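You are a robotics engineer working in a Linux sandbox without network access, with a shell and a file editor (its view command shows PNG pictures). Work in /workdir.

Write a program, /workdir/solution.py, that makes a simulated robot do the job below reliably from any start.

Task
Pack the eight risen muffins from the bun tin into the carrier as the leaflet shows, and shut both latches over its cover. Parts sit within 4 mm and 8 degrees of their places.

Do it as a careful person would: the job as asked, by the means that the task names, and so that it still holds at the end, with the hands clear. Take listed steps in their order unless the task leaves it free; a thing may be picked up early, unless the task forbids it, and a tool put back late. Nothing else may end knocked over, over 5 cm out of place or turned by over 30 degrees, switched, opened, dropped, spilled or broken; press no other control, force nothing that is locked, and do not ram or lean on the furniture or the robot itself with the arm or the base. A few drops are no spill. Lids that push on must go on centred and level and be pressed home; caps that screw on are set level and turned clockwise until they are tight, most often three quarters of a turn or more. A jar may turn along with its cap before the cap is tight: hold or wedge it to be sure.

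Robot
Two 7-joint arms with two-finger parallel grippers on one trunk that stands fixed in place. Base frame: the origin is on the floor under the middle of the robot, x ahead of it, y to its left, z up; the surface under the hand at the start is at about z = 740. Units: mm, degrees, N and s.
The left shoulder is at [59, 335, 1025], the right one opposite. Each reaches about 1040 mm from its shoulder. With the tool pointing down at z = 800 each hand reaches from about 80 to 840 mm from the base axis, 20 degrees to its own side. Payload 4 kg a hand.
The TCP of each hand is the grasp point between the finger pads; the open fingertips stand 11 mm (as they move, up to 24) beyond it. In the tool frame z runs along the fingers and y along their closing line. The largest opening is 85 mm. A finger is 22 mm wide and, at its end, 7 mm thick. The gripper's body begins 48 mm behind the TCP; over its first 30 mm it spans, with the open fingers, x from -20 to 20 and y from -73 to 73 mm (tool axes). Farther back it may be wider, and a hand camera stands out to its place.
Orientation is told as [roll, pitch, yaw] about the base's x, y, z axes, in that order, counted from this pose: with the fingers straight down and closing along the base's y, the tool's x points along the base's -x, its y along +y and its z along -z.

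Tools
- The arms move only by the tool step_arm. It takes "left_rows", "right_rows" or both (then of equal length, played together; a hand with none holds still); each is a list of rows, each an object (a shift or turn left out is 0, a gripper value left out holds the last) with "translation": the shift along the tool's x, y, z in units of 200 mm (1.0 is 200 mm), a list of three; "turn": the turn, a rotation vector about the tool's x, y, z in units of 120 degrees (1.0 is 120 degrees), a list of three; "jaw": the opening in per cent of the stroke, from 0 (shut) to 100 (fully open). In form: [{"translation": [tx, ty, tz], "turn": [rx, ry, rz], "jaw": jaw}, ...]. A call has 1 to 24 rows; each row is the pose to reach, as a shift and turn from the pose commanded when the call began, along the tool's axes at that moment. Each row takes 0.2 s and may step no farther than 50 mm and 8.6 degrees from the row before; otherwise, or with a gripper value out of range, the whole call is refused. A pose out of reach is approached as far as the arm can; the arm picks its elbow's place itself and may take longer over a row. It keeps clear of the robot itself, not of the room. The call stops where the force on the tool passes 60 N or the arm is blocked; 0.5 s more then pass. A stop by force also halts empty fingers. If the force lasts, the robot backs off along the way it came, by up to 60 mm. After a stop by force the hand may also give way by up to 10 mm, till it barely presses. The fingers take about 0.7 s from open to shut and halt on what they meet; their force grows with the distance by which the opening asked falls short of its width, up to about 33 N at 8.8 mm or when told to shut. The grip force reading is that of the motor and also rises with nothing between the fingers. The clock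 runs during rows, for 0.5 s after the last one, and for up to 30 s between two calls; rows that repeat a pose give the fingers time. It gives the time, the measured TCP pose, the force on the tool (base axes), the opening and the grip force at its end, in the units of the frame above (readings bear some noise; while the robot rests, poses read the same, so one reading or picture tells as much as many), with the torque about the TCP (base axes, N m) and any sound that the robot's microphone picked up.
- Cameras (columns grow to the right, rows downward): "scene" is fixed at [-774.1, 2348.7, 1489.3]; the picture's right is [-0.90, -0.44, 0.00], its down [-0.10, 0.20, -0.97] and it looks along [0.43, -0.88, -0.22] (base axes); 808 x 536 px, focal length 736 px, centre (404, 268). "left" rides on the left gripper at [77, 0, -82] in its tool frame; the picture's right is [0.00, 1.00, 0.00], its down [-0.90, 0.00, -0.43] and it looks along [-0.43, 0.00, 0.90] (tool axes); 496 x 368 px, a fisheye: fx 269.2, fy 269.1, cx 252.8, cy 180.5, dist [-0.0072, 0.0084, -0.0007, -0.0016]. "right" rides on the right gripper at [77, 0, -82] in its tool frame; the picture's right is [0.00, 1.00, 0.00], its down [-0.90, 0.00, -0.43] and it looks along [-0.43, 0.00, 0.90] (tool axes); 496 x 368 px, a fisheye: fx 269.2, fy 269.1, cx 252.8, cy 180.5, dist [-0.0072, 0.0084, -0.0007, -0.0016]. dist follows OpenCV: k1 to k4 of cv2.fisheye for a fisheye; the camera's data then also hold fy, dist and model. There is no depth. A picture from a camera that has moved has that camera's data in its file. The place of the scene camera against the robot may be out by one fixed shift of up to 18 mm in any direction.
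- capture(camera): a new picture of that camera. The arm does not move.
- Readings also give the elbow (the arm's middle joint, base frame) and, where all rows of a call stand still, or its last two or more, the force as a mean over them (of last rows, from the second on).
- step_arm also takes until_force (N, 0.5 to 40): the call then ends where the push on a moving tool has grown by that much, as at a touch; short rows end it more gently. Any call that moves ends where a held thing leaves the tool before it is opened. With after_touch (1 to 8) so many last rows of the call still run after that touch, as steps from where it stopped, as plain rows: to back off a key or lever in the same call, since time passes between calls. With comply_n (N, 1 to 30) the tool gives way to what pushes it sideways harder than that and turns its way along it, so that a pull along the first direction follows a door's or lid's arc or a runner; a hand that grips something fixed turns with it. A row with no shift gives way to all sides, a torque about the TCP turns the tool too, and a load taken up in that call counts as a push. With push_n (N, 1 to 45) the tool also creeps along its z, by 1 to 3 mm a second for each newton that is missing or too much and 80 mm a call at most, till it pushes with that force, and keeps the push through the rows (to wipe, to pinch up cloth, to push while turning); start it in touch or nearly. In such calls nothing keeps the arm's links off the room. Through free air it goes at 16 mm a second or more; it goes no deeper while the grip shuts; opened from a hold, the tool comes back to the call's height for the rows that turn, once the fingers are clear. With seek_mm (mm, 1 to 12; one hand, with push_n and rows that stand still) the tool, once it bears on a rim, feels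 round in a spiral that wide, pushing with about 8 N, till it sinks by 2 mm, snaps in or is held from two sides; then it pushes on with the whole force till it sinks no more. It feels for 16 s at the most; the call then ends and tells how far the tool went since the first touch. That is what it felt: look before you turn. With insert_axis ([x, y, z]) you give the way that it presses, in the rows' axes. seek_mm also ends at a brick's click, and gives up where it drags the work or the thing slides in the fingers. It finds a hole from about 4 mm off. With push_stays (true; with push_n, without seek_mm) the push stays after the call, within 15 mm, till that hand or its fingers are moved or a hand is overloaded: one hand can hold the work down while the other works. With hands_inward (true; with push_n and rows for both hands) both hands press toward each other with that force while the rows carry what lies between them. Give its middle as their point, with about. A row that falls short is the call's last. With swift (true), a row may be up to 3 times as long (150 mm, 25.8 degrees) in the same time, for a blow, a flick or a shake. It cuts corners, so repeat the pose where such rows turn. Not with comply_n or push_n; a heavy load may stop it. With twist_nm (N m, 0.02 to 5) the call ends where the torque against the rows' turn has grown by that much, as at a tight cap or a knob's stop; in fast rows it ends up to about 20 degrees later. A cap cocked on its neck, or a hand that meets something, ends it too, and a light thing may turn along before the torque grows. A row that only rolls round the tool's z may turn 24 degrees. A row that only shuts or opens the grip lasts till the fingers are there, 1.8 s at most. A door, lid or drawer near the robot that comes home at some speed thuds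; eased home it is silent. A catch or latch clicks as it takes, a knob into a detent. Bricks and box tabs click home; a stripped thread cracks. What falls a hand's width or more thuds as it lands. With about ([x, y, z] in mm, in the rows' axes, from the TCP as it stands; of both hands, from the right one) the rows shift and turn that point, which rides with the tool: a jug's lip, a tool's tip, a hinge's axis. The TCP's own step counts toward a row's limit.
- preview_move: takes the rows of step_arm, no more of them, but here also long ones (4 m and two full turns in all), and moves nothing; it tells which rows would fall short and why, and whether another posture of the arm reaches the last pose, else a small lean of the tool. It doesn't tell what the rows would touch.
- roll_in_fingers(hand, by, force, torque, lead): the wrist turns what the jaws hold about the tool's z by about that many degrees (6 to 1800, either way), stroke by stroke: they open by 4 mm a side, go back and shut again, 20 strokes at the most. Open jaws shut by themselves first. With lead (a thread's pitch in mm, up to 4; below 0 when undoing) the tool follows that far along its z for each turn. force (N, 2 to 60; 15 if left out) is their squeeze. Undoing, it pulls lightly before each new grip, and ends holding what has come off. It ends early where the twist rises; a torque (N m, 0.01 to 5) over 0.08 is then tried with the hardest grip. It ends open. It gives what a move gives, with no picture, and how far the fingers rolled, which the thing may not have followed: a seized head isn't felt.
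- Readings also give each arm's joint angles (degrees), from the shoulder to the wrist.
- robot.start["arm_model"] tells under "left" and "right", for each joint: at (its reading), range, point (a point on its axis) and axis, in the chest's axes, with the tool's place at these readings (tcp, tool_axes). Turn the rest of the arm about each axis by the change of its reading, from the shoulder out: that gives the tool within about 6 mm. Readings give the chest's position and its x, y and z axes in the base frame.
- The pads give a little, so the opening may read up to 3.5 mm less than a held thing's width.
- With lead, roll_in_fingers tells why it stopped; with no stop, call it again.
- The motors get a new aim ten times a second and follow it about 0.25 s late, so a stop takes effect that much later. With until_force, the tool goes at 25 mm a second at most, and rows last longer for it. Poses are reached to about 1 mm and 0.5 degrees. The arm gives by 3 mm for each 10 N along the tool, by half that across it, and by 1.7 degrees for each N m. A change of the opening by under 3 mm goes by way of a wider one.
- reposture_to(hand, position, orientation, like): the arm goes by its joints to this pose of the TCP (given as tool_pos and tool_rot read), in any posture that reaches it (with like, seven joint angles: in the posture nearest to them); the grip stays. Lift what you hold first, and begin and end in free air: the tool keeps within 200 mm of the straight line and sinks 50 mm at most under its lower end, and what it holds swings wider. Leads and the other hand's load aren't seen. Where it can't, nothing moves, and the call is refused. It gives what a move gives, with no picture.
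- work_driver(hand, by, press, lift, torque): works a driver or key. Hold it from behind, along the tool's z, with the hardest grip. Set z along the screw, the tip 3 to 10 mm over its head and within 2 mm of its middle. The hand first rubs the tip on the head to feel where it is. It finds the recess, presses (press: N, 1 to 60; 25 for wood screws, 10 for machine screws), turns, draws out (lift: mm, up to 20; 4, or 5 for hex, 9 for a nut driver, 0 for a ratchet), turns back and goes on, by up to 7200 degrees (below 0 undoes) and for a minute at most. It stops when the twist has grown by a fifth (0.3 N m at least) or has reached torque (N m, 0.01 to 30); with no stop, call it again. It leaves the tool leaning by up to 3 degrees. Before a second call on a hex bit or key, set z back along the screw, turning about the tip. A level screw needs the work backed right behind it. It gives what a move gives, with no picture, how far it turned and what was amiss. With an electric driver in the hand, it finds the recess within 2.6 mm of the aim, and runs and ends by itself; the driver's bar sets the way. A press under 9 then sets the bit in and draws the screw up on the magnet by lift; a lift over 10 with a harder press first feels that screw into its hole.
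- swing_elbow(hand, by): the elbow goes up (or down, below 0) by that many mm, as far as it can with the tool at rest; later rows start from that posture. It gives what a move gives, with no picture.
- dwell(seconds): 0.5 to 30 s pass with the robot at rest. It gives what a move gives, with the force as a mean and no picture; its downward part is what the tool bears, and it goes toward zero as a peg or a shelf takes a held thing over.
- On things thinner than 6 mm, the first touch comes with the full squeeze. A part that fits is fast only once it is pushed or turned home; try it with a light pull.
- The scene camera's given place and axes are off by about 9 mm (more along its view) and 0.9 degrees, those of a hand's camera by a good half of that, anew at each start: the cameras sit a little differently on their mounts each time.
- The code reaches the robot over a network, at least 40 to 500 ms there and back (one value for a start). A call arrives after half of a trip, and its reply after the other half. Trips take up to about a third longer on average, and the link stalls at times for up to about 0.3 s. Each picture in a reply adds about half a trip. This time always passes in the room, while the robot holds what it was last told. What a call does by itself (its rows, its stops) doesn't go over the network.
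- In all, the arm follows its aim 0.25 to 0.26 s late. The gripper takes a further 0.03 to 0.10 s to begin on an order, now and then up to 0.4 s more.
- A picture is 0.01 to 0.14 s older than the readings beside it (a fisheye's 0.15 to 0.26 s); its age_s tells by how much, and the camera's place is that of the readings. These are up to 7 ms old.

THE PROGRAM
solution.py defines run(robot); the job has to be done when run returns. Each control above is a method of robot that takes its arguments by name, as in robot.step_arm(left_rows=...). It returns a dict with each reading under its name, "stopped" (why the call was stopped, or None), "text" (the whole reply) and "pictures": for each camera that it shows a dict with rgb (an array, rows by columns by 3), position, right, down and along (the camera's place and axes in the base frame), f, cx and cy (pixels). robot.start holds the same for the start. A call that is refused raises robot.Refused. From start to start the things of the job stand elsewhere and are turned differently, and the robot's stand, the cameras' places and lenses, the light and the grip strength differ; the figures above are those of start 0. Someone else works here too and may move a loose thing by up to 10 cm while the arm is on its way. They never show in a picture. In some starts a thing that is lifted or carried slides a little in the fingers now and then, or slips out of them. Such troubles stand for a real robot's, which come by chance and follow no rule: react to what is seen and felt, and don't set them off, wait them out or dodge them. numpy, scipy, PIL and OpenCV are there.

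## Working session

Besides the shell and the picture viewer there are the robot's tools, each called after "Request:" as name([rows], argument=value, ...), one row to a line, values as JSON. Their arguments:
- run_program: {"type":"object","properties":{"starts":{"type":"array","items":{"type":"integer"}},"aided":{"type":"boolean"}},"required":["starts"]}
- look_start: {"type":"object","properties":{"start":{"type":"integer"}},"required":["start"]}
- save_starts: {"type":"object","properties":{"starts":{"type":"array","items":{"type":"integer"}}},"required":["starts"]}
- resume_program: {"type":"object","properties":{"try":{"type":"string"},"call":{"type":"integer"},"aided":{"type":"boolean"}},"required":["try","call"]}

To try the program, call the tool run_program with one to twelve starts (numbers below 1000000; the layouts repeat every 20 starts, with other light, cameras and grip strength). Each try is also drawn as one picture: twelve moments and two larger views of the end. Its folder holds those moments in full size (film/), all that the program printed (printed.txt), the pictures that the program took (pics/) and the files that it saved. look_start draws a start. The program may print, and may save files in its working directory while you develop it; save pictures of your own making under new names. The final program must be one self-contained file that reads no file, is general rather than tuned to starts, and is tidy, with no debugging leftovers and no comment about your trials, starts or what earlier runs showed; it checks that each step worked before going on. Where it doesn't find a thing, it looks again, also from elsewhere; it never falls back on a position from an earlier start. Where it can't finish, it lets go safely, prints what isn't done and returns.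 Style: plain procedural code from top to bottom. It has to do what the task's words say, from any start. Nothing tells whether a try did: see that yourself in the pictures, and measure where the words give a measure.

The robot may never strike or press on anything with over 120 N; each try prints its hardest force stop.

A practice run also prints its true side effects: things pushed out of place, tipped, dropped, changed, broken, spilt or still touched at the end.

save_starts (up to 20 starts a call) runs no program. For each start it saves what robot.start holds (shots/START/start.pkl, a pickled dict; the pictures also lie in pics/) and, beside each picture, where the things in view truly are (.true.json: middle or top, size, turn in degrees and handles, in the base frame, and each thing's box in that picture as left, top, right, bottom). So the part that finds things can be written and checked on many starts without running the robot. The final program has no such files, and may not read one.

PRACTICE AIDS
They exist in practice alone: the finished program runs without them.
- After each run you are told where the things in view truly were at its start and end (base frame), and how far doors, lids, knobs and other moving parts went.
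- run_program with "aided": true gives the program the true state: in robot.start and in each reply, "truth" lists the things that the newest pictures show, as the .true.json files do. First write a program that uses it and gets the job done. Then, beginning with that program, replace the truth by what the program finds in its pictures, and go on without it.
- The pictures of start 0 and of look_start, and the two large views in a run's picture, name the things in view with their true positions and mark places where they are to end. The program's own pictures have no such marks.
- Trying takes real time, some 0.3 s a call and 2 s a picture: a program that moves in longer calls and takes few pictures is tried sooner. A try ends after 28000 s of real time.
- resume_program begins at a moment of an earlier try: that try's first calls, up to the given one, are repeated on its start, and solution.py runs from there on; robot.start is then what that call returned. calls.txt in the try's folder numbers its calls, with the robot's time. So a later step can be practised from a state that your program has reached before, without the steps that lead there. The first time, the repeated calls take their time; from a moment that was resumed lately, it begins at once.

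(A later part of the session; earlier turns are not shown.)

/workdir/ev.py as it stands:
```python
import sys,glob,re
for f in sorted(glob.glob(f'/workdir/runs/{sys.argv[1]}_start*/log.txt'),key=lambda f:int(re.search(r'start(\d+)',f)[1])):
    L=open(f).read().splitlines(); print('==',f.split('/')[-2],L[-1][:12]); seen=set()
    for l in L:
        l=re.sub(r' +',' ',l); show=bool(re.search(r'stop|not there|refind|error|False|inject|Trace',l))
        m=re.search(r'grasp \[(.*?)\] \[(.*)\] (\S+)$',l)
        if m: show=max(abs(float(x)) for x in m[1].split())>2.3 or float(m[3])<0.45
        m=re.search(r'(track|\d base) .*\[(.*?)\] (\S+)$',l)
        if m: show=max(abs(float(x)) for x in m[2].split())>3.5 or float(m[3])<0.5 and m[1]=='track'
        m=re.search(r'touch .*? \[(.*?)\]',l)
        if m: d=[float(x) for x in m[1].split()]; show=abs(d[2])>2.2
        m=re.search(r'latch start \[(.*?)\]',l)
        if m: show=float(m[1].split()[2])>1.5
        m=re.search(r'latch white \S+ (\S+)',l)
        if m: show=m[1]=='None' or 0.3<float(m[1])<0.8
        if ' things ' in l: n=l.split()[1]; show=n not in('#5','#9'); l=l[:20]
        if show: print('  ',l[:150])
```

Request:
run_program(starts=[41,47,48,53,55,59,62,63,65,69,71,72])

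```text
start 41: the program ran to its end; ended at 1089 s after 602 calls; force stops 0; side effects: none; picture: runs/017_start41/film.png
truly, at the start (base frame, mm): carrier base middle [496.0, -193.0, 751.0], turned -174.0 degrees; flat deck middle [344.0, -443.0, 756.0], turned -89.0 degrees; legged deck middle [559.0, -439.0, 779.0], turned -84.0 degrees; small red muffin middle [317.0, -235.0, 756.0], turned -114.0 degrees; small yellow muffin middle [420.0, 138.0, 759.0], turned 40.0 degrees; small red muffin middle [493.0, -8.0, 759.0], turned 31.0 degrees; small yellow muffin middle [328.0, 254.0, 756.0], turned 82.0 degrees; small green muffin middle [347.0, 138.0, 759.0], turned -7.0 degrees; small pink muffin middle [444.0, 237.0, 756.0], turned -89.0 degrees; small green muffin middle [420.0, -8.0, 759.0], turned 125.0 degrees; small pink muffin middle [570.0, 131.0, 756.0], turned -109.0 degrees; carrier cover middle [415.0, -723.0, 801.0], turned 15.0 degrees; sunken muffin middle [420.0, 65.0, 755.0], turned 12.0 degrees; bun tin middle [420.0, 65.0, 748.0], turned -90.0 degrees; carrier right latch middle [382.0, -205.0, 755.0], turned to 65.0 degrees (shut 0.0, open 65.0); carrier leaflet middle [741.0, -99.0, 873.0], turned -89.0 degrees
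truly, at the end (base frame, mm): carrier base middle [497.0, -192.0, 751.0], turned -174.0 degrees; flat deck middle [497.0, -191.0, 760.0], turned -84.0 degrees; legged deck middle [496.0, -191.0, 786.0], turned -84.0 degrees; small red muffin middle [533.0, -148.0, 763.0], turned -108.0 degrees; small yellow muffin middle [453.0, -156.0, 763.0], turned 46.0 degrees; small red muffin middle [464.0, -235.0, 763.0], turned 37.0 degrees; small yellow muffin middle [541.0, -226.0, 763.0], turned 27.0 degrees; small green muffin middle [461.0, -235.0, 812.0], turned -49.0 degrees; small pink muffin middle [540.0, -227.0, 812.0], turned -128.0 degrees; small green muffin middle [532.0, -147.0, 812.0], turned 105.0 degrees; small pink muffin middle [453.0, -155.0, 812.0], turned -73.0 degrees; carrier cover middle [496.0, -192.0, 817.0], turned 6.0 degrees; carrier right latch middle [399.0, -203.0, 763.0], turned to 0.1 degrees (shut 0.0, open 65.0); carrier left latch middle [596.0, -182.0, 763.0], turned to 0.0 degrees (shut 0.0, open 65.0); carrier leaflet middle [741.0, -99.0, 873.0], turned -89.0 degrees; sunken muffin middle [420.0, 65.0, 755.0], turned 12.0 degrees
truly, parts that move: carrier right latch turns from 0 (shut) to 65 (open) degrees: 65 at the start, 0.1 to 65 on the way, 0.1 at the end; carrier left latch turns from 0 (shut) to 65 (open) degrees: 65 at the start, 0 to 65 on the way, 0 at the end
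Done: the muffins are packed and both latches are shut.

start 47: the program ran to its end; ended at 597 s after 340 calls; force stops 0; side effects: none; picture: runs/017_start47/film.png
truly, at the start (base frame, mm): carrier base middle [349.0, -271.0, 751.0], turned 18.0 degrees; flat deck middle [311.0, -511.0, 756.0], turned -92.0 degrees; legged deck middle [488.0, -504.0, 779.0], turned -93.0 degrees; small red muffin middle [483.0, 184.0, 756.0], turned -83.0 degrees; small yellow muffin middle [535.0, -46.0, 756.0], turned 79.0 degrees; small red muffin middle [443.0, -58.0, 759.0], turned 31.0 degrees; small yellow muffin middle [403.0, 208.0, 756.0], turned -176.0 degrees; small green muffin middle [311.0, 167.0, 756.0], turned 60.0 degrees; small pink muffin middle [297.0, -58.0, 759.0], turned 78.0 degrees; small green muffin middle [370.0, -58.0, 759.0], turned 125.0 degrees; small pink muffin middle [638.0, 17.0, 756.0], turned 7.0 degrees; carrier cover middle [417.0, -746.0, 801.0], turned 114.0 degrees; carrier leaflet middle [712.0, -377.0, 873.0], turned -89.0 degrees; carrier right latch middle [458.0, -236.0, 755.0], turned to 65.0 degrees (shut 0.0, open 65.0); folded blue t-shirt middle [542.0, 421.0, 771.0], turned -89.0 degrees; sunken muffin middle [370.0, 15.0, 755.0], turned 12.0 degrees
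truly, at the end (base frame, mm): carrier base middle [348.0, -272.0, 751.0], turned 18.0 degrees; flat deck middle [349.0, -272.0, 760.0], turned -72.0 degrees; legged deck middle [349.0, -272.0, 786.0], turned -72.0 degrees; small red muffin middle [323.0, -323.0, 763.0], turned -126.0 degrees; small yellow muffin middle [298.0, -247.0, 763.0], turned 82.0 degrees; small red muffin middle [374.0, -221.0, 763.0], turned 49.0 degrees; small yellow muffin middle [399.0, -297.0, 763.0], turned 141.0 degrees; small green muffin middle [324.0, -322.0, 812.0], turned 18.0 degrees; small pink muffin middle [299.0, -247.0, 812.0], turned 96.0 degrees; small green muffin middle [375.0, -221.0, 812.0], turned 97.0 degrees; small pink muffin middle [399.0, -297.0, 812.0], turned -19.0 degrees; carrier cover middle [348.0, -272.0, 817.0], turned -162.0 degrees; carrier left latch middle [254.0, -303.0, 763.0], turned to 0.1 degrees (shut 0.0, open 65.0); carrier right latch middle [443.0, -241.0, 763.0], turned to 0.0 degrees (shut 0.0, open 65.0); folded blue t-shirt middle [542.0, 421.0, 771.0], turned -89.0 degrees
truly, parts that move: carrier right latch turns from 0 (shut) to 65 (open) degrees: 65 at the start, 0 to 65 on the way, 0 at the end; carrier left latch turns from 0 (shut) to 65 (open) degrees: 65 at the start, 0.1 to 65 on the way, 0.1 at the end
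Done: the muffins are packed and both latches are shut.

start 48: the program ran to its end; ended at 504 s after 303 calls; force stops 0; side effects: none; picture: runs/017_start48/film.png
truly, at the start (base frame, mm): carrier base middle [490.0, -117.0, 751.0], turned -96.0 degrees; flat deck middle [353.0, -359.0, 756.0], turned -9.0 degrees; legged deck middle [560.0, -353.0, 779.0], turned -102.0 degrees; small red muffin middle [347.0, 165.0, 759.0], turned -35.0 degrees; small yellow muffin middle [549.0, 329.0, 756.0], turned -145.0 degrees; small red muffin middle [316.0, -23.0, 756.0], turned -173.0 degrees; small yellow muffin middle [493.0, 165.0, 759.0], turned 106.0 degrees; small green muffin middle [347.0, 238.0, 759.0], turned -7.0 degrees; small pink muffin middle [327.0, 346.0, 756.0], turned 22.0 degrees; small green muffin middle [420.0, 92.0, 759.0], turned 125.0 degrees; small pink muffin middle [674.0, 183.0, 756.0], turned 159.0 degrees; carrier cover middle [503.0, -636.0, 801.0], turned -165.0 degrees; carrier right latch middle [479.0, -231.0, 755.0], turned to 65.0 degrees (shut 0.0, open 65.0); carrier left latch middle [501.0, -3.0, 755.0], turned to 65.0 degrees (shut 0.0, open 65.0); sunken muffin middle [420.0, 165.0, 755.0], turned 12.0 degrees; bun tin middle [420.0, 165.0, 748.0], turned -90.0 degrees
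truly, at the end (base frame, mm): carrier base middle [490.0, -116.0, 751.0], turned -96.0 degrees; flat deck middle [492.0, -115.0, 760.0], turned -6.0 degrees; legged deck middle [492.0, -116.0, 786.0], turned -96.0 degrees; small red muffin middle [527.0, -160.0, 763.0], turned -40.0 degrees; small yellow muffin middle [536.0, -81.0, 763.0], turned -180.0 degrees; small red muffin middle [456.0, -72.0, 763.0], turned 165.0 degrees; small yellow muffin middle [448.0, -151.0, 763.0], turned 99.0 degrees; small green muffin middle [528.0, -159.0, 812.0], turned -58.0 degrees; small pink muffin middle [537.0, -81.0, 812.0], turned -15.0 degrees; small green muffin middle [457.0, -73.0, 812.0], turned 103.0 degrees; small pink muffin middle [449.0, -151.0, 812.0], turned -176.0 degrees; carrier cover middle [491.0, -116.0, 817.0], turned -96.0 degrees; carrier right latch middle [480.0, -215.0, 763.0], turned to 0.1 degrees (shut 0.0, open 65.0); carrier left latch middle [501.0, -17.0, 763.0], turned to 0.0 degrees (shut 0.0, open 65.0); carrier leaflet middle [765.0, -108.0, 873.0], turned -90.0 degrees; folded blue t-shirt middle [592.0, 571.0, 771.0], turned -89.0 degrees
truly, parts that move: carrier right latch turns from 0 (shut) to 65 (open) degrees: 65 at the start, 0.1 to 65 on the way, 0.1 at the end; carrier left latch turns from 0 (shut) to 65 (open) degrees: 65 at the start, 0 to 65 on the way, 0 at the end
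Done: the muffins are packed and both latches are shut.

start 53: the program ran to its end; ended at 525 s after 303 calls; force stops 0; side effects: none; picture: runs/017_start53/film.png
truly, at the start (base frame, mm): carrier base middle [443.0, -123.0, 751.0], turned -103.0 degrees; flat deck middle [300.0, -363.0, 756.0], turned -89.0 degrees; legged deck middle [505.0, -403.0, 779.0], turned -10.0 degrees; small red muffin middle [297.0, 165.0, 759.0], turned -35.0 degrees; small yellow muffin middle [278.0, 20.0, 756.0], turned -89.0 degrees; small red muffin middle [577.0, 202.0, 756.0], turned 4.0 degrees; small yellow muffin middle [530.0, 58.0, 756.0], turned -55.0 degrees; small green muffin middle [352.0, 336.0, 756.0], turned 178.0 degrees; small pink muffin middle [271.0, -57.0, 756.0], turned 172.0 degrees; small green muffin middle [370.0, 92.0, 759.0], turned 125.0 degrees; small pink muffin middle [529.0, 325.0, 756.0], turned -152.0 degrees; carrier cover middle [375.0, -637.0, 801.0], turned -108.0 degrees; carrier right latch middle [418.0, -234.0, 755.0], turned to 65.0 degrees (shut 0.0, open 65.0); carrier leaflet middle [713.0, -194.0, 873.0], turned -89.0 degrees; sunken muffin middle [370.0, 165.0, 755.0], turned 12.0 degrees; bun tin middle [370.0, 165.0, 748.0], turned -90.0 degrees
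truly, at the end (base frame, mm): carrier base middle [443.0, -122.0, 751.0], turned -103.0 degrees; flat deck middle [443.0, -122.0, 760.0], turned -13.0 degrees; legged deck middle [443.0, -122.0, 786.0], turned 77.0 degrees; small red muffin middle [414.0, -75.0, 763.0], turned -63.0 degrees; small yellow muffin middle [490.0, -92.0, 763.0], turned -132.0 degrees; small red muffin middle [474.0, -170.0, 763.0], turned -24.0 degrees; small yellow muffin middle [396.0, -152.0, 763.0], turned -52.0 degrees; small green muffin middle [473.0, -170.0, 812.0], turned 134.0 degrees; small pink muffin middle [395.0, -151.0, 812.0], turned 143.0 degrees; small green muffin middle [413.0, -75.0, 812.0], turned 96.0 degrees; small pink muffin middle [491.0, -92.0, 812.0], turned 179.0 degrees; carrier cover middle [443.0, -122.0, 817.0], turned -103.0 degrees; carrier right latch middle [421.0, -219.0, 763.0], turned to 0.1 degrees (shut 0.0, open 65.0); carrier left latch middle [466.0, -25.0, 763.0], turned to 0.0 degrees (shut 0.0, open 65.0); carrier leaflet middle [713.0, -194.0, 873.0], turned -89.0 degrees; folded blue t-shirt middle [542.0, 571.0, 771.0], turned -89.0 degrees
truly, parts that move: carrier right latch turns from 0 (shut) to 65 (open) degrees: 65 at the start, 0.1 to 65 on the way, 0.1 at the end; carrier left latch turns from 0 (shut) to 65 (open) degrees: 65 at the start, 0 to 65 on the way, 0 at the end
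Done: the muffins are packed and both latches are shut.

start 55: the program ran to its end; ended at 693 s after 331 calls; force stops 0; side effects: none; picture: runs/017_start55/film.png
truly, at the start (base frame, mm): carrier base middle [505.0, -161.0, 751.0], turned -93.0 degrees; flat deck middle [397.0, -384.0, 756.0], turned -80.0 degrees; legged deck middle [605.0, -377.0, 779.0], turned 99.0 degrees; small red muffin middle [397.0, 115.0, 759.0], turned -35.0 degrees; small yellow muffin middle [351.0, 299.0, 756.0], turned -10.0 degrees; small red muffin middle [639.0, 49.0, 756.0], turned -173.0 degrees; small yellow muffin middle [335.0, -64.0, 756.0], turned -21.0 degrees; small green muffin middle [656.0, 161.0, 756.0], turned -120.0 degrees; small pink muffin middle [670.0, -62.0, 756.0], turned -96.0 degrees; small green muffin middle [470.0, 42.0, 759.0], turned 125.0 degrees; small pink muffin middle [474.0, 287.0, 756.0], turned -9.0 degrees; carrier cover middle [495.0, -640.0, 801.0], turned 164.0 degrees; carrier right latch middle [499.0, -276.0, 755.0], turned to 65.0 degrees (shut 0.0, open 65.0); sunken muffin middle [470.0, 115.0, 755.0], turned 12.0 degrees; bun tin middle [470.0, 115.0, 748.0], turned -90.0 degrees; carrier left latch middle [510.0, -47.0, 755.0], turned to 65.0 degrees (shut 0.0, open 65.0)
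truly, at the end (base frame, mm): carrier base middle [504.0, -159.0, 751.0], turned -93.0 degrees; flat deck middle [503.0, -159.0, 760.0], turned -3.0 degrees; legged deck middle [503.0, -159.0, 786.0], turned 88.0 degrees; small red muffin middle [541.0, -201.0, 763.0], turned -36.0 degrees; small yellow muffin middle [543.0, -122.0, 763.0], turned -58.0 degrees; small red muffin middle [465.0, -117.0, 763.0], turned -174.0 degrees; small yellow muffin middle [461.0, -198.0, 763.0], turned -36.0 degrees; small green muffin middle [541.0, -199.0, 812.0], turned -137.0 degrees; small pink muffin middle [463.0, -198.0, 812.0], turned -82.0 degrees; small green muffin middle [464.0, -118.0, 812.0], turned 107.0 degrees; small pink muffin middle [545.0, -121.0, 812.0], turned -40.0 degrees; carrier cover middle [504.0, -158.0, 817.0], turned -93.0 degrees; carrier right latch middle [499.0, -258.0, 763.0], turned to 0.1 degrees (shut 0.0, open 65.0); carrier left latch middle [508.0, -60.0, 763.0], turned to 0.0 degrees (shut 0.0, open 65.0); carrier leaflet middle [813.0, -72.0, 873.0], turned -90.0 degrees
truly, parts that move: carrier right latch turns from 0 (shut) to 65 (open) degrees: 65 at the start, 0.1 to 65 on the way, 0.1 at the end; carrier left latch turns from 0 (shut) to 65 (open) degrees: 65 at the start, 0 to 65 on the way, 0 at the end
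Done: the muffins are packed and both latches are shut.

start 59: the program ran to its end; ended at 631 s after 303 calls; force stops 0; side effects: none; picture: runs/017_start59/film.png
truly, at the start (base frame, mm): carrier base middle [439.0, -279.0, 751.0], turned -10.0 degrees; flat deck middle [307.0, -512.0, 756.0], turned -93.0 degrees; legged deck middle [507.0, -502.0, 779.0], turned -80.0 degrees; small red muffin middle [297.0, 15.0, 759.0], turned -35.0 degrees; small yellow muffin middle [550.0, -71.0, 756.0], turned -68.0 degrees; small red muffin middle [443.0, -58.0, 759.0], turned 31.0 degrees; small yellow muffin middle [443.0, 15.0, 759.0], turned 106.0 degrees; small green muffin middle [376.0, 181.0, 756.0], turned 13.0 degrees; small pink muffin middle [261.0, -167.0, 756.0], turned 103.0 degrees; small green muffin middle [370.0, -58.0, 759.0], turned 125.0 degrees; small pink muffin middle [613.0, 87.0, 756.0], turned -47.0 degrees; carrier cover middle [432.0, -764.0, 801.0], turned 156.0 degrees; sunken muffin middle [370.0, 15.0, 755.0], turned 12.0 degrees; bun tin middle [370.0, 15.0, 748.0], turned -90.0 degrees; carrier right latch middle [551.0, -300.0, 755.0], turned to 65.0 degrees (shut 0.0, open 65.0); carrier left latch middle [326.0, -258.0, 755.0], turned to 65.0 degrees (shut 0.0, open 65.0)
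truly, at the end (base frame, mm): carrier base middle [440.0, -279.0, 751.0], turned -10.0 degrees; flat deck middle [440.0, -280.0, 760.0], turned -11.0 degrees; legged deck middle [440.0, -280.0, 786.0], turned -11.0 degrees; small red muffin middle [487.0, -248.0, 763.0], turned -45.0 degrees; small yellow muffin middle [471.0, -327.0, 763.0], turned -93.0 degrees; small red muffin middle [393.0, -312.0, 763.0], turned 21.0 degrees; small yellow muffin middle [408.0, -234.0, 763.0], turned 95.0 degrees; small green muffin middle [487.0, -249.0, 812.0], turned -27.0 degrees; small pink muffin middle [472.0, -326.0, 812.0], turned 63.0 degrees; small green muffin middle [394.0, -312.0, 812.0], turned 85.0 degrees; small pink muffin middle [408.0, -234.0, 812.0], turned -71.0 degrees; carrier cover middle [439.0, -279.0, 817.0], turned 169.0 degrees; carrier right latch middle [538.0, -297.0, 763.0], turned to 0.1 degrees (shut 0.0, open 65.0); carrier leaflet middle [715.0, -273.0, 873.0], turned -90.0 degrees; carrier left latch middle [342.0, -261.0, 763.0], turned to 0.0 degrees (shut 0.0, open 65.0); folded blue t-shirt middle [542.0, 421.0, 771.0], turned -89.0 degrees
truly, parts that move: carrier right latch turns from 0 (shut) to 65 (open) degrees: 65 at the start, 0.1 to 65 on the way, 0.1 at the end; carrier left latch turns from 0 (shut) to 65 (open) degrees: 65 at the start, 0 to 65 on the way, 0 at the end
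Done: the muffins are packed and both latches are shut.

start 62: the program ran to its end; ended at 525 s after 302 calls; force stops 0; side effects: none; picture: runs/017_start62/film.png
truly, at the start (base frame, mm): carrier base middle [468.0, -202.0, 751.0], turned -110.0 degrees; flat deck middle [335.0, -457.0, 756.0], turned -93.0 degrees; legged deck middle [525.0, -433.0, 779.0], turned -91.0 degrees; small red muffin middle [347.0, 65.0, 759.0], turned -35.0 degrees; small yellow muffin middle [590.0, 17.0, 756.0], turned -66.0 degrees; small red muffin middle [562.0, 100.0, 756.0], turned -176.0 degrees; small yellow muffin middle [634.0, 213.0, 756.0], turned 50.0 degrees; small green muffin middle [347.0, 138.0, 759.0], turned -7.0 degrees; small pink muffin middle [347.0, -8.0, 759.0], turned 78.0 degrees; small green muffin middle [420.0, -8.0, 759.0], turned 125.0 degrees; small pink muffin middle [445.0, 247.0, 756.0], turned 117.0 degrees; carrier cover middle [433.0, -679.0, 801.0], turned -1.0 degrees; carrier left latch middle [508.0, -95.0, 755.0], turned to 65.0 degrees (shut 0.0, open 65.0); sunken muffin middle [420.0, 65.0, 755.0], turned 12.0 degrees; bun tin middle [420.0, 65.0, 748.0], turned -90.0 degrees; carrier right latch middle [429.0, -310.0, 755.0], turned to 65.0 degrees (shut 0.0, open 65.0)
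truly, at the end (base frame, mm): carrier base middle [469.0, -200.0, 751.0], turned -110.0 degrees; flat deck middle [470.0, -200.0, 760.0], turned -20.0 degrees; legged deck middle [470.0, -200.0, 786.0], turned -20.0 degrees; small red muffin middle [445.0, -150.0, 763.0], turned -55.0 degrees; small yellow muffin middle [418.0, -223.0, 763.0], turned -86.0 degrees; small red muffin middle [493.0, -252.0, 763.0], turned -151.0 degrees; small yellow muffin middle [521.0, -176.0, 763.0], turned 29.0 degrees; small green muffin middle [493.0, -252.0, 812.0], turned -56.0 degrees; small pink muffin middle [419.0, -224.0, 812.0], turned 58.0 degrees; small green muffin middle [447.0, -149.0, 812.0], turned 104.0 degrees; small pink muffin middle [521.0, -178.0, 812.0], turned 81.0 degrees; carrier cover middle [469.0, -201.0, 817.0], turned 70.0 degrees; carrier right latch middle [435.0, -293.0, 763.0], turned to 0.1 degrees (shut 0.0, open 65.0); carrier left latch middle [503.0, -106.0, 763.0], turned to 0.0 degrees (shut 0.0, open 65.0); carrier leaflet middle [752.0, -203.0, 873.0], turned -93.0 degrees; sunken muffin middle [420.0, 65.0, 755.0], turned 12.0 degrees
truly, parts that move: carrier left latch turns from 0 (shut) to 65 (open) degrees: 65 at the start, 0 to 65 on the way, 0 at the end; carrier right latch turns from 0 (shut) to 65 (open) degrees: 65 at the start, 0.1 to 65 on the way, 0.1 at the end
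Done: the muffins are packed and both latches are shut.

start 63: the program ran to its end; ended at 678 s after 313 calls; force stops 0; side effects: none; picture: runs/017_start63/film.png
truly, at the start (base frame, mm): carrier base middle [461.0, -198.0, 751.0], turned -94.0 degrees; flat deck middle [298.0, -408.0, 756.0], turned -89.0 degrees; legged deck middle [488.0, -405.0, 779.0], turned -91.0 degrees; small red muffin middle [281.0, -125.0, 756.0], turned 15.0 degrees; small yellow muffin middle [370.0, 188.0, 759.0], turned 40.0 degrees; small red muffin middle [537.0, -17.0, 756.0], turned -114.0 degrees; small yellow muffin middle [565.0, 201.0, 756.0], turned -86.0 degrees; small green muffin middle [498.0, 293.0, 756.0], turned 155.0 degrees; small pink muffin middle [297.0, 42.0, 759.0], turned 78.0 degrees; small green muffin middle [388.0, -35.0, 756.0], turned -98.0 degrees; small pink muffin middle [325.0, 306.0, 756.0], turned -111.0 degrees; carrier cover middle [447.0, -621.0, 801.0], turned -162.0 degrees; carrier right latch middle [452.0, -312.0, 755.0], turned to 65.0 degrees (shut 0.0, open 65.0); sunken muffin middle [370.0, 115.0, 755.0], turned 12.0 degrees; bun tin middle [370.0, 115.0, 748.0], turned -90.0 degrees; carrier left latch middle [470.0, -84.0, 755.0], turned to 65.0 degrees (shut 0.0, open 65.0)
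truly, at the end (base frame, mm): carrier base middle [461.0, -198.0, 751.0], turned -95.0 degrees; flat deck middle [461.0, -197.0, 760.0], turned -5.0 degrees; legged deck middle [461.0, -196.0, 786.0], turned -95.0 degrees; small red muffin middle [425.0, -153.0, 763.0], turned -4.0 degrees; small yellow muffin middle [418.0, -233.0, 763.0], turned -10.0 degrees; small red muffin middle [498.0, -239.0, 763.0], turned -132.0 degrees; small yellow muffin middle [503.0, -160.0, 763.0], turned -106.0 degrees; small green muffin middle [498.0, -239.0, 812.0], turned 140.0 degrees; small pink muffin middle [418.0, -232.0, 812.0], turned 29.0 degrees; small green muffin middle [425.0, -153.0, 812.0], turned -131.0 degrees; small pink muffin middle [504.0, -160.0, 812.0], turned -160.0 degrees; carrier cover middle [461.0, -197.0, 817.0], turned -95.0 degrees; carrier right latch middle [453.0, -297.0, 763.0], turned to 0.1 degrees (shut 0.0, open 65.0); carrier left latch middle [469.0, -99.0, 763.0], turned to 0.0 degrees (shut 0.0, open 65.0); carrier leaflet middle [703.0, -122.0, 873.0], turned -93.0 degrees; folded blue t-shirt middle [542.0, 521.0, 771.0], turned -89.0 degrees
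truly, parts that move: carrier right latch turns from 0 (shut) to 65 (open) degrees: 65 at the start, 0.1 to 65 on the way, 0.1 at the end; carrier left latch turns from 0 (shut) to 65 (open) degrees: 65 at the start, 0 to 65 on the way, 0 at the end
Done: the muffins are packed and both latches are shut.

start 65: the program ran to its end; ended at 519 s after 303 calls; force stops 0; side effects: none; picture: runs/017_start65/film.png
truly, at the start (base frame, mm): carrier base middle [507.0, -204.0, 751.0], turned -59.0 degrees; flat deck middle [389.0, -518.0, 756.0], turned -102.0 degrees; legged deck middle [600.0, -525.0, 779.0], turned -99.0 degrees; small red muffin middle [443.0, 233.0, 756.0], turned -156.0 degrees; small yellow muffin middle [331.0, 251.0, 756.0], turned -123.0 degrees; small red muffin middle [493.0, -8.0, 759.0], turned 31.0 degrees; small yellow muffin middle [493.0, 65.0, 759.0], turned 106.0 degrees; small green muffin middle [347.0, 138.0, 759.0], turned -7.0 degrees; small pink muffin middle [347.0, -8.0, 759.0], turned 78.0 degrees; small green muffin middle [581.0, 74.0, 756.0], turned 49.0 degrees; small pink muffin middle [671.0, 201.0, 756.0], turned -77.0 degrees; carrier cover middle [383.0, -743.0, 801.0], turned 88.0 degrees; carrier left latch middle [449.0, -105.0, 755.0], turned to 65.0 degrees (shut 0.0, open 65.0); carrier right latch middle [566.0, -302.0, 755.0], turned to 65.0 degrees (shut 0.0, open 65.0); carrier leaflet middle [769.0, -172.0, 873.0], turned -89.0 degrees; sunken muffin middle [420.0, 65.0, 755.0], turned 12.0 degrees
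truly, at the end (base frame, mm): carrier base middle [505.0, -203.0, 751.0], turned -59.0 degrees; flat deck middle [504.0, -202.0, 760.0], turned -60.0 degrees; legged deck middle [504.0, -202.0, 786.0], turned -60.0 degrees; small red muffin middle [558.0, -217.0, 763.0], turned 160.0 degrees; small yellow muffin middle [517.0, -149.0, 763.0], turned -168.0 degrees; small red muffin middle [449.0, -189.0, 763.0], turned 18.0 degrees; small yellow muffin middle [491.0, -256.0, 763.0], turned 46.0 degrees; small green muffin middle [559.0, -216.0, 812.0], turned -51.0 degrees; small pink muffin middle [490.0, -256.0, 812.0], turned 48.0 degrees; small green muffin middle [449.0, -187.0, 812.0], turned 19.0 degrees; small pink muffin middle [518.0, -148.0, 812.0], turned -62.0 degrees; carrier cover middle [504.0, -202.0, 817.0], turned 121.0 degrees; carrier right latch middle [556.0, -288.0, 763.0], turned to 0.1 degrees (shut 0.0, open 65.0); carrier leaflet middle [769.0, -172.0, 873.0], turned -89.0 degrees; carrier left latch middle [455.0, -117.0, 763.0], turned to 0.0 degrees (shut 0.0, open 65.0)
truly, parts that move: carrier left latch turns from 0 (shut) to 65 (open) degrees: 65 at the start, 0 to 65 on the way, 0 at the end; carrier right latch turns from 0 (shut) to 65 (open) degrees: 65 at the start, 0.1 to 65 on the way, 0.1 at the end
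Done: the muffins are packed and both latches are shut.

start 69: the program ran to its end; ended at 622 s after 331 calls; force stops 0; side effects: none; picture: runs/017_start69/film.png
truly, at the start (base frame, mm): carrier base middle [462.0, -164.0, 751.0], turned -98.0 degrees; flat deck middle [290.0, -394.0, 756.0], turned -87.0 degrees; legged deck middle [503.0, -384.0, 779.0], turned -93.0 degrees; small red muffin middle [297.0, 115.0, 759.0], turned -35.0 degrees; small yellow muffin middle [354.0, 314.0, 756.0], turned -89.0 degrees; small red muffin middle [297.0, -83.0, 756.0], turned 73.0 degrees; small yellow muffin middle [530.0, 67.0, 756.0], turned 86.0 degrees; small green muffin middle [297.0, 188.0, 759.0], turned -7.0 degrees; small pink muffin middle [249.0, 283.0, 756.0], turned -23.0 degrees; small green muffin middle [370.0, 42.0, 759.0], turned 125.0 degrees; small pink muffin middle [543.0, 167.0, 756.0], turned -160.0 degrees; carrier cover middle [415.0, -593.0, 801.0], turned -177.0 degrees; carrier right latch middle [447.0, -278.0, 755.0], turned to 65.0 degrees (shut 0.0, open 65.0); carrier left latch middle [477.0, -51.0, 755.0], turned to 65.0 degrees (shut 0.0, open 65.0); carrier leaflet middle [695.0, -63.0, 873.0], turned -89.0 degrees; sunken muffin middle [370.0, 115.0, 755.0], turned 12.0 degrees
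truly, at the end (base frame, mm): carrier base middle [462.0, -165.0, 751.0], turned -98.0 degrees; flat deck middle [462.0, -165.0, 760.0], turned -8.0 degrees; legged deck middle [462.0, -164.0, 786.0], turned -8.0 degrees; small red muffin middle [495.0, -210.0, 763.0], turned -42.0 degrees; small yellow muffin middle [506.0, -132.0, 763.0], turned -128.0 degrees; small red muffin middle [428.0, -119.0, 763.0], turned 50.0 degrees; small yellow muffin middle [417.0, -199.0, 763.0], turned 94.0 degrees; small green muffin middle [495.0, -209.0, 812.0], turned -60.0 degrees; small pink muffin middle [506.0, -131.0, 812.0], turned -76.0 degrees; small green muffin middle [428.0, -119.0, 812.0], turned 102.0 degrees; small pink muffin middle [416.0, -197.0, 812.0], turned 176.0 degrees; carrier cover middle [462.0, -165.0, 817.0], turned -98.0 degrees; carrier right latch middle [448.0, -263.0, 763.0], turned to 0.1 degrees (shut 0.0, open 65.0); carrier left latch middle [476.0, -66.0, 763.0], turned to 0.0 degrees (shut 0.0, open 65.0); carrier leaflet middle [695.0, -63.0, 873.0], turned -89.0 degrees; folded blue t-shirt middle [542.0, 521.0, 771.0], turned -89.0 degrees
truly, parts that move: carrier right latch turns from 0 (shut) to 65 (open) degrees: 65 at the start, 0.1 to 65 on the way, 0.1 at the end; carrier left latch turns from 0 (shut) to 65 (open) degrees: 65 at the start, 0 to 65 on the way, 0 at the end
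Done: the muffins are packed and both latches are shut.

start 71: the program ran to its end; ended at 636 s after 334 calls; force stops 0; side effects: none; picture: runs/017_start71/film.png
truly, at the start (base frame, mm): carrier base middle [432.0, -122.0, 751.0], turned 84.0 degrees; flat deck middle [335.0, -353.0, 756.0], turned -88.0 degrees; legged deck middle [536.0, -345.0, 779.0], turned -89.0 degrees; small red muffin middle [347.0, 165.0, 759.0], turned -35.0 degrees; small yellow muffin middle [463.0, 350.0, 756.0], turned 40.0 degrees; small red muffin middle [614.0, 141.0, 756.0], turned -11.0 degrees; small yellow muffin middle [493.0, 165.0, 759.0], turned 106.0 degrees; small green muffin middle [284.0, 346.0, 756.0], turned 153.0 degrees; small pink muffin middle [347.0, 92.0, 759.0], turned 78.0 degrees; small green muffin middle [575.0, 44.0, 756.0], turned 71.0 degrees; small pink muffin middle [591.0, 241.0, 756.0], turned 158.0 degrees; carrier cover middle [514.0, -593.0, 801.0], turned 123.0 degrees; sunken muffin middle [420.0, 165.0, 755.0], turned 12.0 degrees; bun tin middle [420.0, 165.0, 748.0], turned -90.0 degrees; carrier left latch middle [420.0, -236.0, 755.0], turned to 65.0 degrees (shut 0.0, open 65.0); carrier right latch middle [444.0, -8.0, 755.0], turned to 65.0 degrees (shut 0.0, open 65.0)
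truly, at the end (base frame, mm): carrier base middle [432.0, -120.0, 751.0], turned 84.0 degrees; flat deck middle [432.0, -121.0, 760.0], turned -6.0 degrees; legged deck middle [433.0, -121.0, 786.0], turned -6.0 degrees; small red muffin middle [397.0, -77.0, 763.0], turned -40.0 degrees; small yellow muffin middle [476.0, -86.0, 763.0], turned 19.0 degrees; small red muffin middle [468.0, -165.0, 763.0], turned -33.0 degrees; small yellow muffin middle [389.0, -157.0, 763.0], turned 99.0 degrees; small green muffin middle [468.0, -165.0, 812.0], turned 101.0 degrees; small pink muffin middle [390.0, -155.0, 812.0], turned 42.0 degrees; small green muffin middle [398.0, -77.0, 812.0], turned 82.0 degrees; small pink muffin middle [477.0, -85.0, 812.0], turned 137.0 degrees; carrier cover middle [433.0, -120.0, 817.0], turned -96.0 degrees; carrier left latch middle [422.0, -219.0, 763.0], turned to 0.1 degrees (shut 0.0, open 65.0); carrier right latch middle [443.0, -21.0, 763.0], turned to 0.0 degrees (shut 0.0, open 65.0); carrier leaflet middle [770.0, -136.0, 873.0], turned -97.0 degrees; folded blue t-shirt middle [592.0, 571.0, 771.0], turned -89.0 degrees
truly, parts that move: carrier left latch turns from 0 (shut) to 65 (open) degrees: 65 at the start, 0.1 to 65 on the way, 0.1 at the end; carrier right latch turns from 0 (shut) to 65 (open) degrees: 65 at the start, 0 to 65 on the way, 0 at the end
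Done: the muffins are packed and both latches are shut.

start 72: the program ran to its end; ended at 615 s after 331 calls; force stops 0; side effects: none; picture: runs/017_start72/film.png
truly, at the start (base frame, mm): carrier base middle [471.0, -267.0, 751.0], turned 28.0 degrees; flat deck middle [411.0, -506.0, 756.0], turned -93.0 degrees; legged deck middle [592.0, -503.0, 779.0], turned -90.0 degrees; small red muffin middle [448.0, 188.0, 756.0], turned -66.0 degrees; small yellow muffin middle [340.0, 211.0, 756.0], turned -125.0 degrees; small red muffin middle [682.0, 77.0, 756.0], turned 61.0 degrees; small yellow muffin middle [630.0, -36.0, 756.0], turned 20.0 degrees; small green muffin middle [397.0, 88.0, 759.0], turned -7.0 degrees; small pink muffin middle [397.0, -58.0, 759.0], turned 78.0 degrees; small green muffin middle [470.0, -58.0, 759.0], turned 125.0 degrees; small pink muffin middle [665.0, 169.0, 756.0], turned -53.0 degrees; carrier cover middle [458.0, -733.0, 801.0], turned 28.0 degrees; sunken muffin middle [470.0, 15.0, 755.0], turned 12.0 degrees; carrier left latch middle [370.0, -322.0, 755.0], turned to 65.0 degrees (shut 0.0, open 65.0); bun tin middle [470.0, 15.0, 748.0], turned -90.0 degrees; carrier right latch middle [572.0, -213.0, 755.0], turned to 65.0 degrees (shut 0.0, open 65.0)
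truly, at the end (base frame, mm): carrier base middle [472.0, -267.0, 751.0], turned 28.0 degrees; flat deck middle [472.0, -269.0, 760.0], turned -62.0 degrees; legged deck middle [471.0, -269.0, 786.0], turned -62.0 degrees; small red muffin middle [455.0, -323.0, 763.0], turned -115.0 degrees; small yellow muffin middle [525.0, -286.0, 763.0], turned -167.0 degrees; small red muffin middle [488.0, -214.0, 763.0], turned 60.0 degrees; small yellow muffin middle [419.0, -252.0, 763.0], turned 18.0 degrees; small green muffin middle [456.0, -323.0, 812.0], turned -52.0 degrees; small pink muffin middle [417.0, -253.0, 812.0], turned 45.0 degrees; small green muffin middle [487.0, -215.0, 812.0], turned 107.0 degrees; small pink muffin middle [525.0, -286.0, 812.0], turned -99.0 degrees; carrier cover middle [472.0, -269.0, 817.0], turned 28.0 degrees; carrier left latch middle [385.0, -314.0, 763.0], turned to 0.1 degrees (shut 0.0, open 65.0); carrier right latch middle [560.0, -221.0, 763.0], turned to 0.0 degrees (shut 0.0, open 65.0)
truly, parts that move: carrier left latch turns from 0 (shut) to 65 (open) degrees: 65 at the start, 0.1 to 65 on the way, 0.1 at the end; carrier right latch turns from 0 (shut) to 65 (open) degrees: 65 at the start, 0 to 65 on the way, 0 at the end
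Done: the muffins are packed and both latches are shut.
```

```bash
cd /workdir; python ev.py 017
```

```text
== 017_start41 1086.9 #173 
    262.7 #36 grasp [-0.3 -0.2 5. ] [1.1 0.1 0. ] 0.96
    476.8 #69 grasp [ 0.6 -0.3 2.8] [0. 0. 0.] 0.80
    590.2 #91 things ba
    767.1 #125 things b
    946.0 #159 things b
== 017_start47  594.6 #85 l
    408.4 #59 not there any more cover
    452.3 #67 things ba
== 017_start48  501.9 #71 l
    277.9 #42 grasp [ 0.9 0.2 -2.5] [0. 0. 0.] 0.56
    285.2 #43 touch pink [ 0. -0. 2.3 -0.2 -0.1 -0.1] [-0.5, -0.2, 0.6]
== 017_start53  523.0 #71 l
== 017_start55  689.7 #81 l
    143.3 #17 not there any more yellow
    195.3 #25 things ba
    577.5 #71 touch cover [ 0.3 0.4 2.6 -0.2 0.2 0.1] [-0.2, -0.6, -0.7]
== 017_start59  627.5 #71 l
    378.8 #46 grasp [ 0.1 0.2 -0.8] [0. 0. 0.] 0.40
== 017_start62  523.0 #71 l
    416.9 #60 grasp [ 0.1 -0.3 7.1] [0. 0. 0.] 0.91
== 017_start63  674.2 #73 l
    323.0 #37 touch legged deck [-0.1 0.4 5.3 0.2 0.3 0.3] [0.8, 0.0, -0.6]
    327.7 #38 grasp [-1.3 -0.7 5.2] [-0.4 0.4 0.4] 0.93
== 017_start65  516.6 #71 l
    314.7 #46 grasp [-0.9 0.1 2.7] [0. 0. 0.] 0.73
    323.0 #47 touch pink [ 0.1 0.8 -3.7 -0.1 0.1 -0.1] [0.3, -0.3, 0.9]
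== 017_start69  619.9 #81 l
    301.9 #41 not there any more pink
    350.1 #49 things ba
    407.6 #56 grasp [ 0.1 -0. 0.3] [0. 0. 0.] 0.40
== 017_start71  633.3 #81 l
    369.9 #49 not there any more green
    417.1 #57 things ba
== 017_start72  612.3 #81 l
    128.6 #17 not there any more yellow
    174.8 #25 things ba
    514.9 #71 touch cover [ 0.4 -0.6 2.7 0. 0. 0.1] [0.9, 0.2, -2.0]
```

```bash
cd /workdir && cp solution.py sol_017.py; ls runs/017_start41; awk '$1>255 && $1<625' runs/017_start41/log.txt | grep -v ' track ' | sed -E 's/ +/ /g' | cut -c1-110 | head -70
```

```text
calls.txt
film
film.png
log.txt
pics
printed.txt
shots.pks
solution.py
 262.7 #36 grasp [-0.3 -0.2 5. ] [1.1 0.1 0. ] 0.96
 267.0 #37 grasp [-0.1 -0.4 -0. ] [0.1 0.2 0. ] 0.96
 271.9 #37 touch legged deck [ 1.2 0.1 -0.4 -0.2 -0.2 -0.1] [0.1, 0.5, 0.1]
 283.5 #39 inspect legged deck [ 0.3 0.7 -0.2 -0. -0.2 0.1] 0.99 True
 293.8 #41 pick pink (5, -165) [ 2.3 -0.5 0. 0. 0. 0. ] 0.99
 303.9 #42 grasp [-0. -0.2 0.1] [0. 0. 0.] 0.46
 308.5 #43 grasp [-0. -0.3 0.2] [0. 0. 0.] 0.65
 312.2 #43 touch pink [-0.1 1.2 1.4 0.1 0.2 -0.1] [-0.4, -0.5, 0.1]
 324.5 #45 pick pink (5, -90) [1.6 0.2 0. 0. 0. 0. ] 1.00
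 335.4 #46 grasp [ 0. -0. -0.8] [0. 0. 0.] 0.54
 340.4 #47 grasp [ 0.1 0.2 -0.6] [0. 0. 0.] 0.81
 344.2 #47 touch pink [ 0.5 0. -0.7 0. 0.2 -0.2] [-0.7, -0.3, -0.6]
 356.3 #49 pick green (0, -105) [-1. -1.2 0. 0. 0. 0. ] 0.97
 365.5 #50 grasp [-0. -0.2 -0.5] [0. 0. 0.] 0.88
 370.1 #51 grasp [-0. -0.1 -0.1] [0. 0. 0.] 0.76
 374.0 #51 touch green [-0.1 -0. -0.5 -0. 0. -0.1] [0.0, -0.5, 1.4]
 385.3 #53 pick green (0, -90) [-2.1 0.8 0. 0. 0. 0. ] 0.95
 396.0 #54 grasp [ 0. -0.3 -0.1] [0. 0. 0.] 0.80
 400.6 #55 grasp [-0. -0.2 -0.9] [0. 0. 0.] 0.79
 404.5 #55 touch green [-0.6 -0.6 -0.8 -0.3 0.2 -0.4] [0.9, 0.3, 1.1]
 417.0 #57 base [0.8 0.9 0.2] 0.83
 417.0 #57 inspect pink [-0.7 -0.6 -1.6 0. 0. 0. ] 0.92 True
 417.0 #57 inspect pink [ 0.7 0.2 -1.6 0. 0. 0. ] 0.90 True
 417.0 #57 inspect green [-0.3 -0.1 0.5 0. 0. 0. ] 0.94 True
 417.0 #57 inspect green [-0.4 0.1 0.7 0. 0. 0. ] 0.88 True
 426.6 #59 pick cover (0, -164) [ 0.6 -2.2 0. -0.4 0. 0. ] 0.83
 438.7 #60 grasp [ 0.4 -0.3 -0.9] [0. 0. 0.] 0.71
 438.7 #60 muffins show [1.0, 0.86, 0.93, 1.0]
 445.0 #61 grasp [ 0.5 -0.1 0.2] [0. 0. 0.] 0.81
 445.0 #61 muffins show [1.0, 0.3, 0.61, 0.53]
 451.6 #63 muffins show [0.0, 1.0, 1.0, 0.0]
 454.4 #64 grasp [ 0.6 -0.4 -1.1] [0. 0. 0.] 0.78
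 454.4 #64 muffins show [1.0, 0.95, 0.98, 1.0]
 460.9 #65 grasp [ 0.4 -0.1 0.1] [0. 0. 0.] 0.78
 460.9 #65 muffins show [1.0, 0.33, 0.58, 0.68]
 467.5 #67 muffins show [0.0, 1.0, 1.0, 0.0]
 470.3 #68 grasp [ 0.5 -0.1 1.4] [0. 0. 0.] 0.78
 470.3 #68 muffins show [1.0, 0.8, 1.0, 1.0]
 476.8 #69 grasp [ 0.6 -0.3 2.8] [0. 0. 0.] 0.80
 476.8 #69 muffins show [1.0, 0.32, 0.58, 0.67]
 483.4 #71 muffins show [0.0, 1.0, 1.0, 0.0]
 486.2 #72 grasp [ 0. 0.1 -1. ] [0. 0. 0.] 0.79
 486.2 #72 muffins show [1.0, 0.96, 1.0, 0.99]
 492.5 #73 grasp [-0.6 0. 0.1] [0. 0. 0.] 0.80
 492.5 #73 muffins show [1.0, 0.35, 0.6, 0.61]
 499.1 #75 muffins show [0.0, 1.0, 1.0, 0.0]
 501.9 #76 grasp [-0.2 0.2 -1.1] [0. 0. 0.] 0.78
 501.9 #76 muffins show [1.0, 0.89, 1.0, 0.99]
 508.2 #77 grasp [-0.5 -0. 0.1] [0. 0. 0.] 0.78
 508.2 #77 muffins show [1.0, 0.37, 0.61, 0.64]
 514.8 #79 muffins show [0.0, 1.0, 1.0, 0.0]
 517.6 #80 grasp [-0.5 -0.2 -1.1] [0. 0. 0.] 0.70
 517.6 #80 muffins show [1.0, 0.89, 1.0, 1.0]
 523.8 #81 grasp [-0.6 -0. 0.3] [0. 0. 0.] 0.81
 523.8 #81 muffins show [1.0, 0.32, 0.59, 0.55]
 530.4 #83 muffins show [0.0, 1.0, 1.0, 0.0]
 553.9 #85 base [ 0.2 -0. 0. ] 0.78
 553.9 #85 inspect rejects cover [ 502.2 -116. 755.4 5.6 0. 0. ] 0.14
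 590.2 #91 things base(496,-192) flat(494,-191) yell(537,-226) yell(448,-156) red(529,-148) red(460,-235) legg
 600.4 #93 pick cover (0, -164) [ 0.3 -2.7 0. -0.1 0. 0. ] 0.84
 612.6 #94 grasp [ 0.4 -0.1 -1.4] [0. 0. 0.] 0.82
 612.6 #94 muffins show [1.0, 0.95, 0.98, 1.0]
 619.0 #95 grasp [ 0.6 -0.2 -0.1] [0. 0. 0.] 0.82
 619.0 #95 muffins show [1.0, 0.32, 0.56, 0.41]
```

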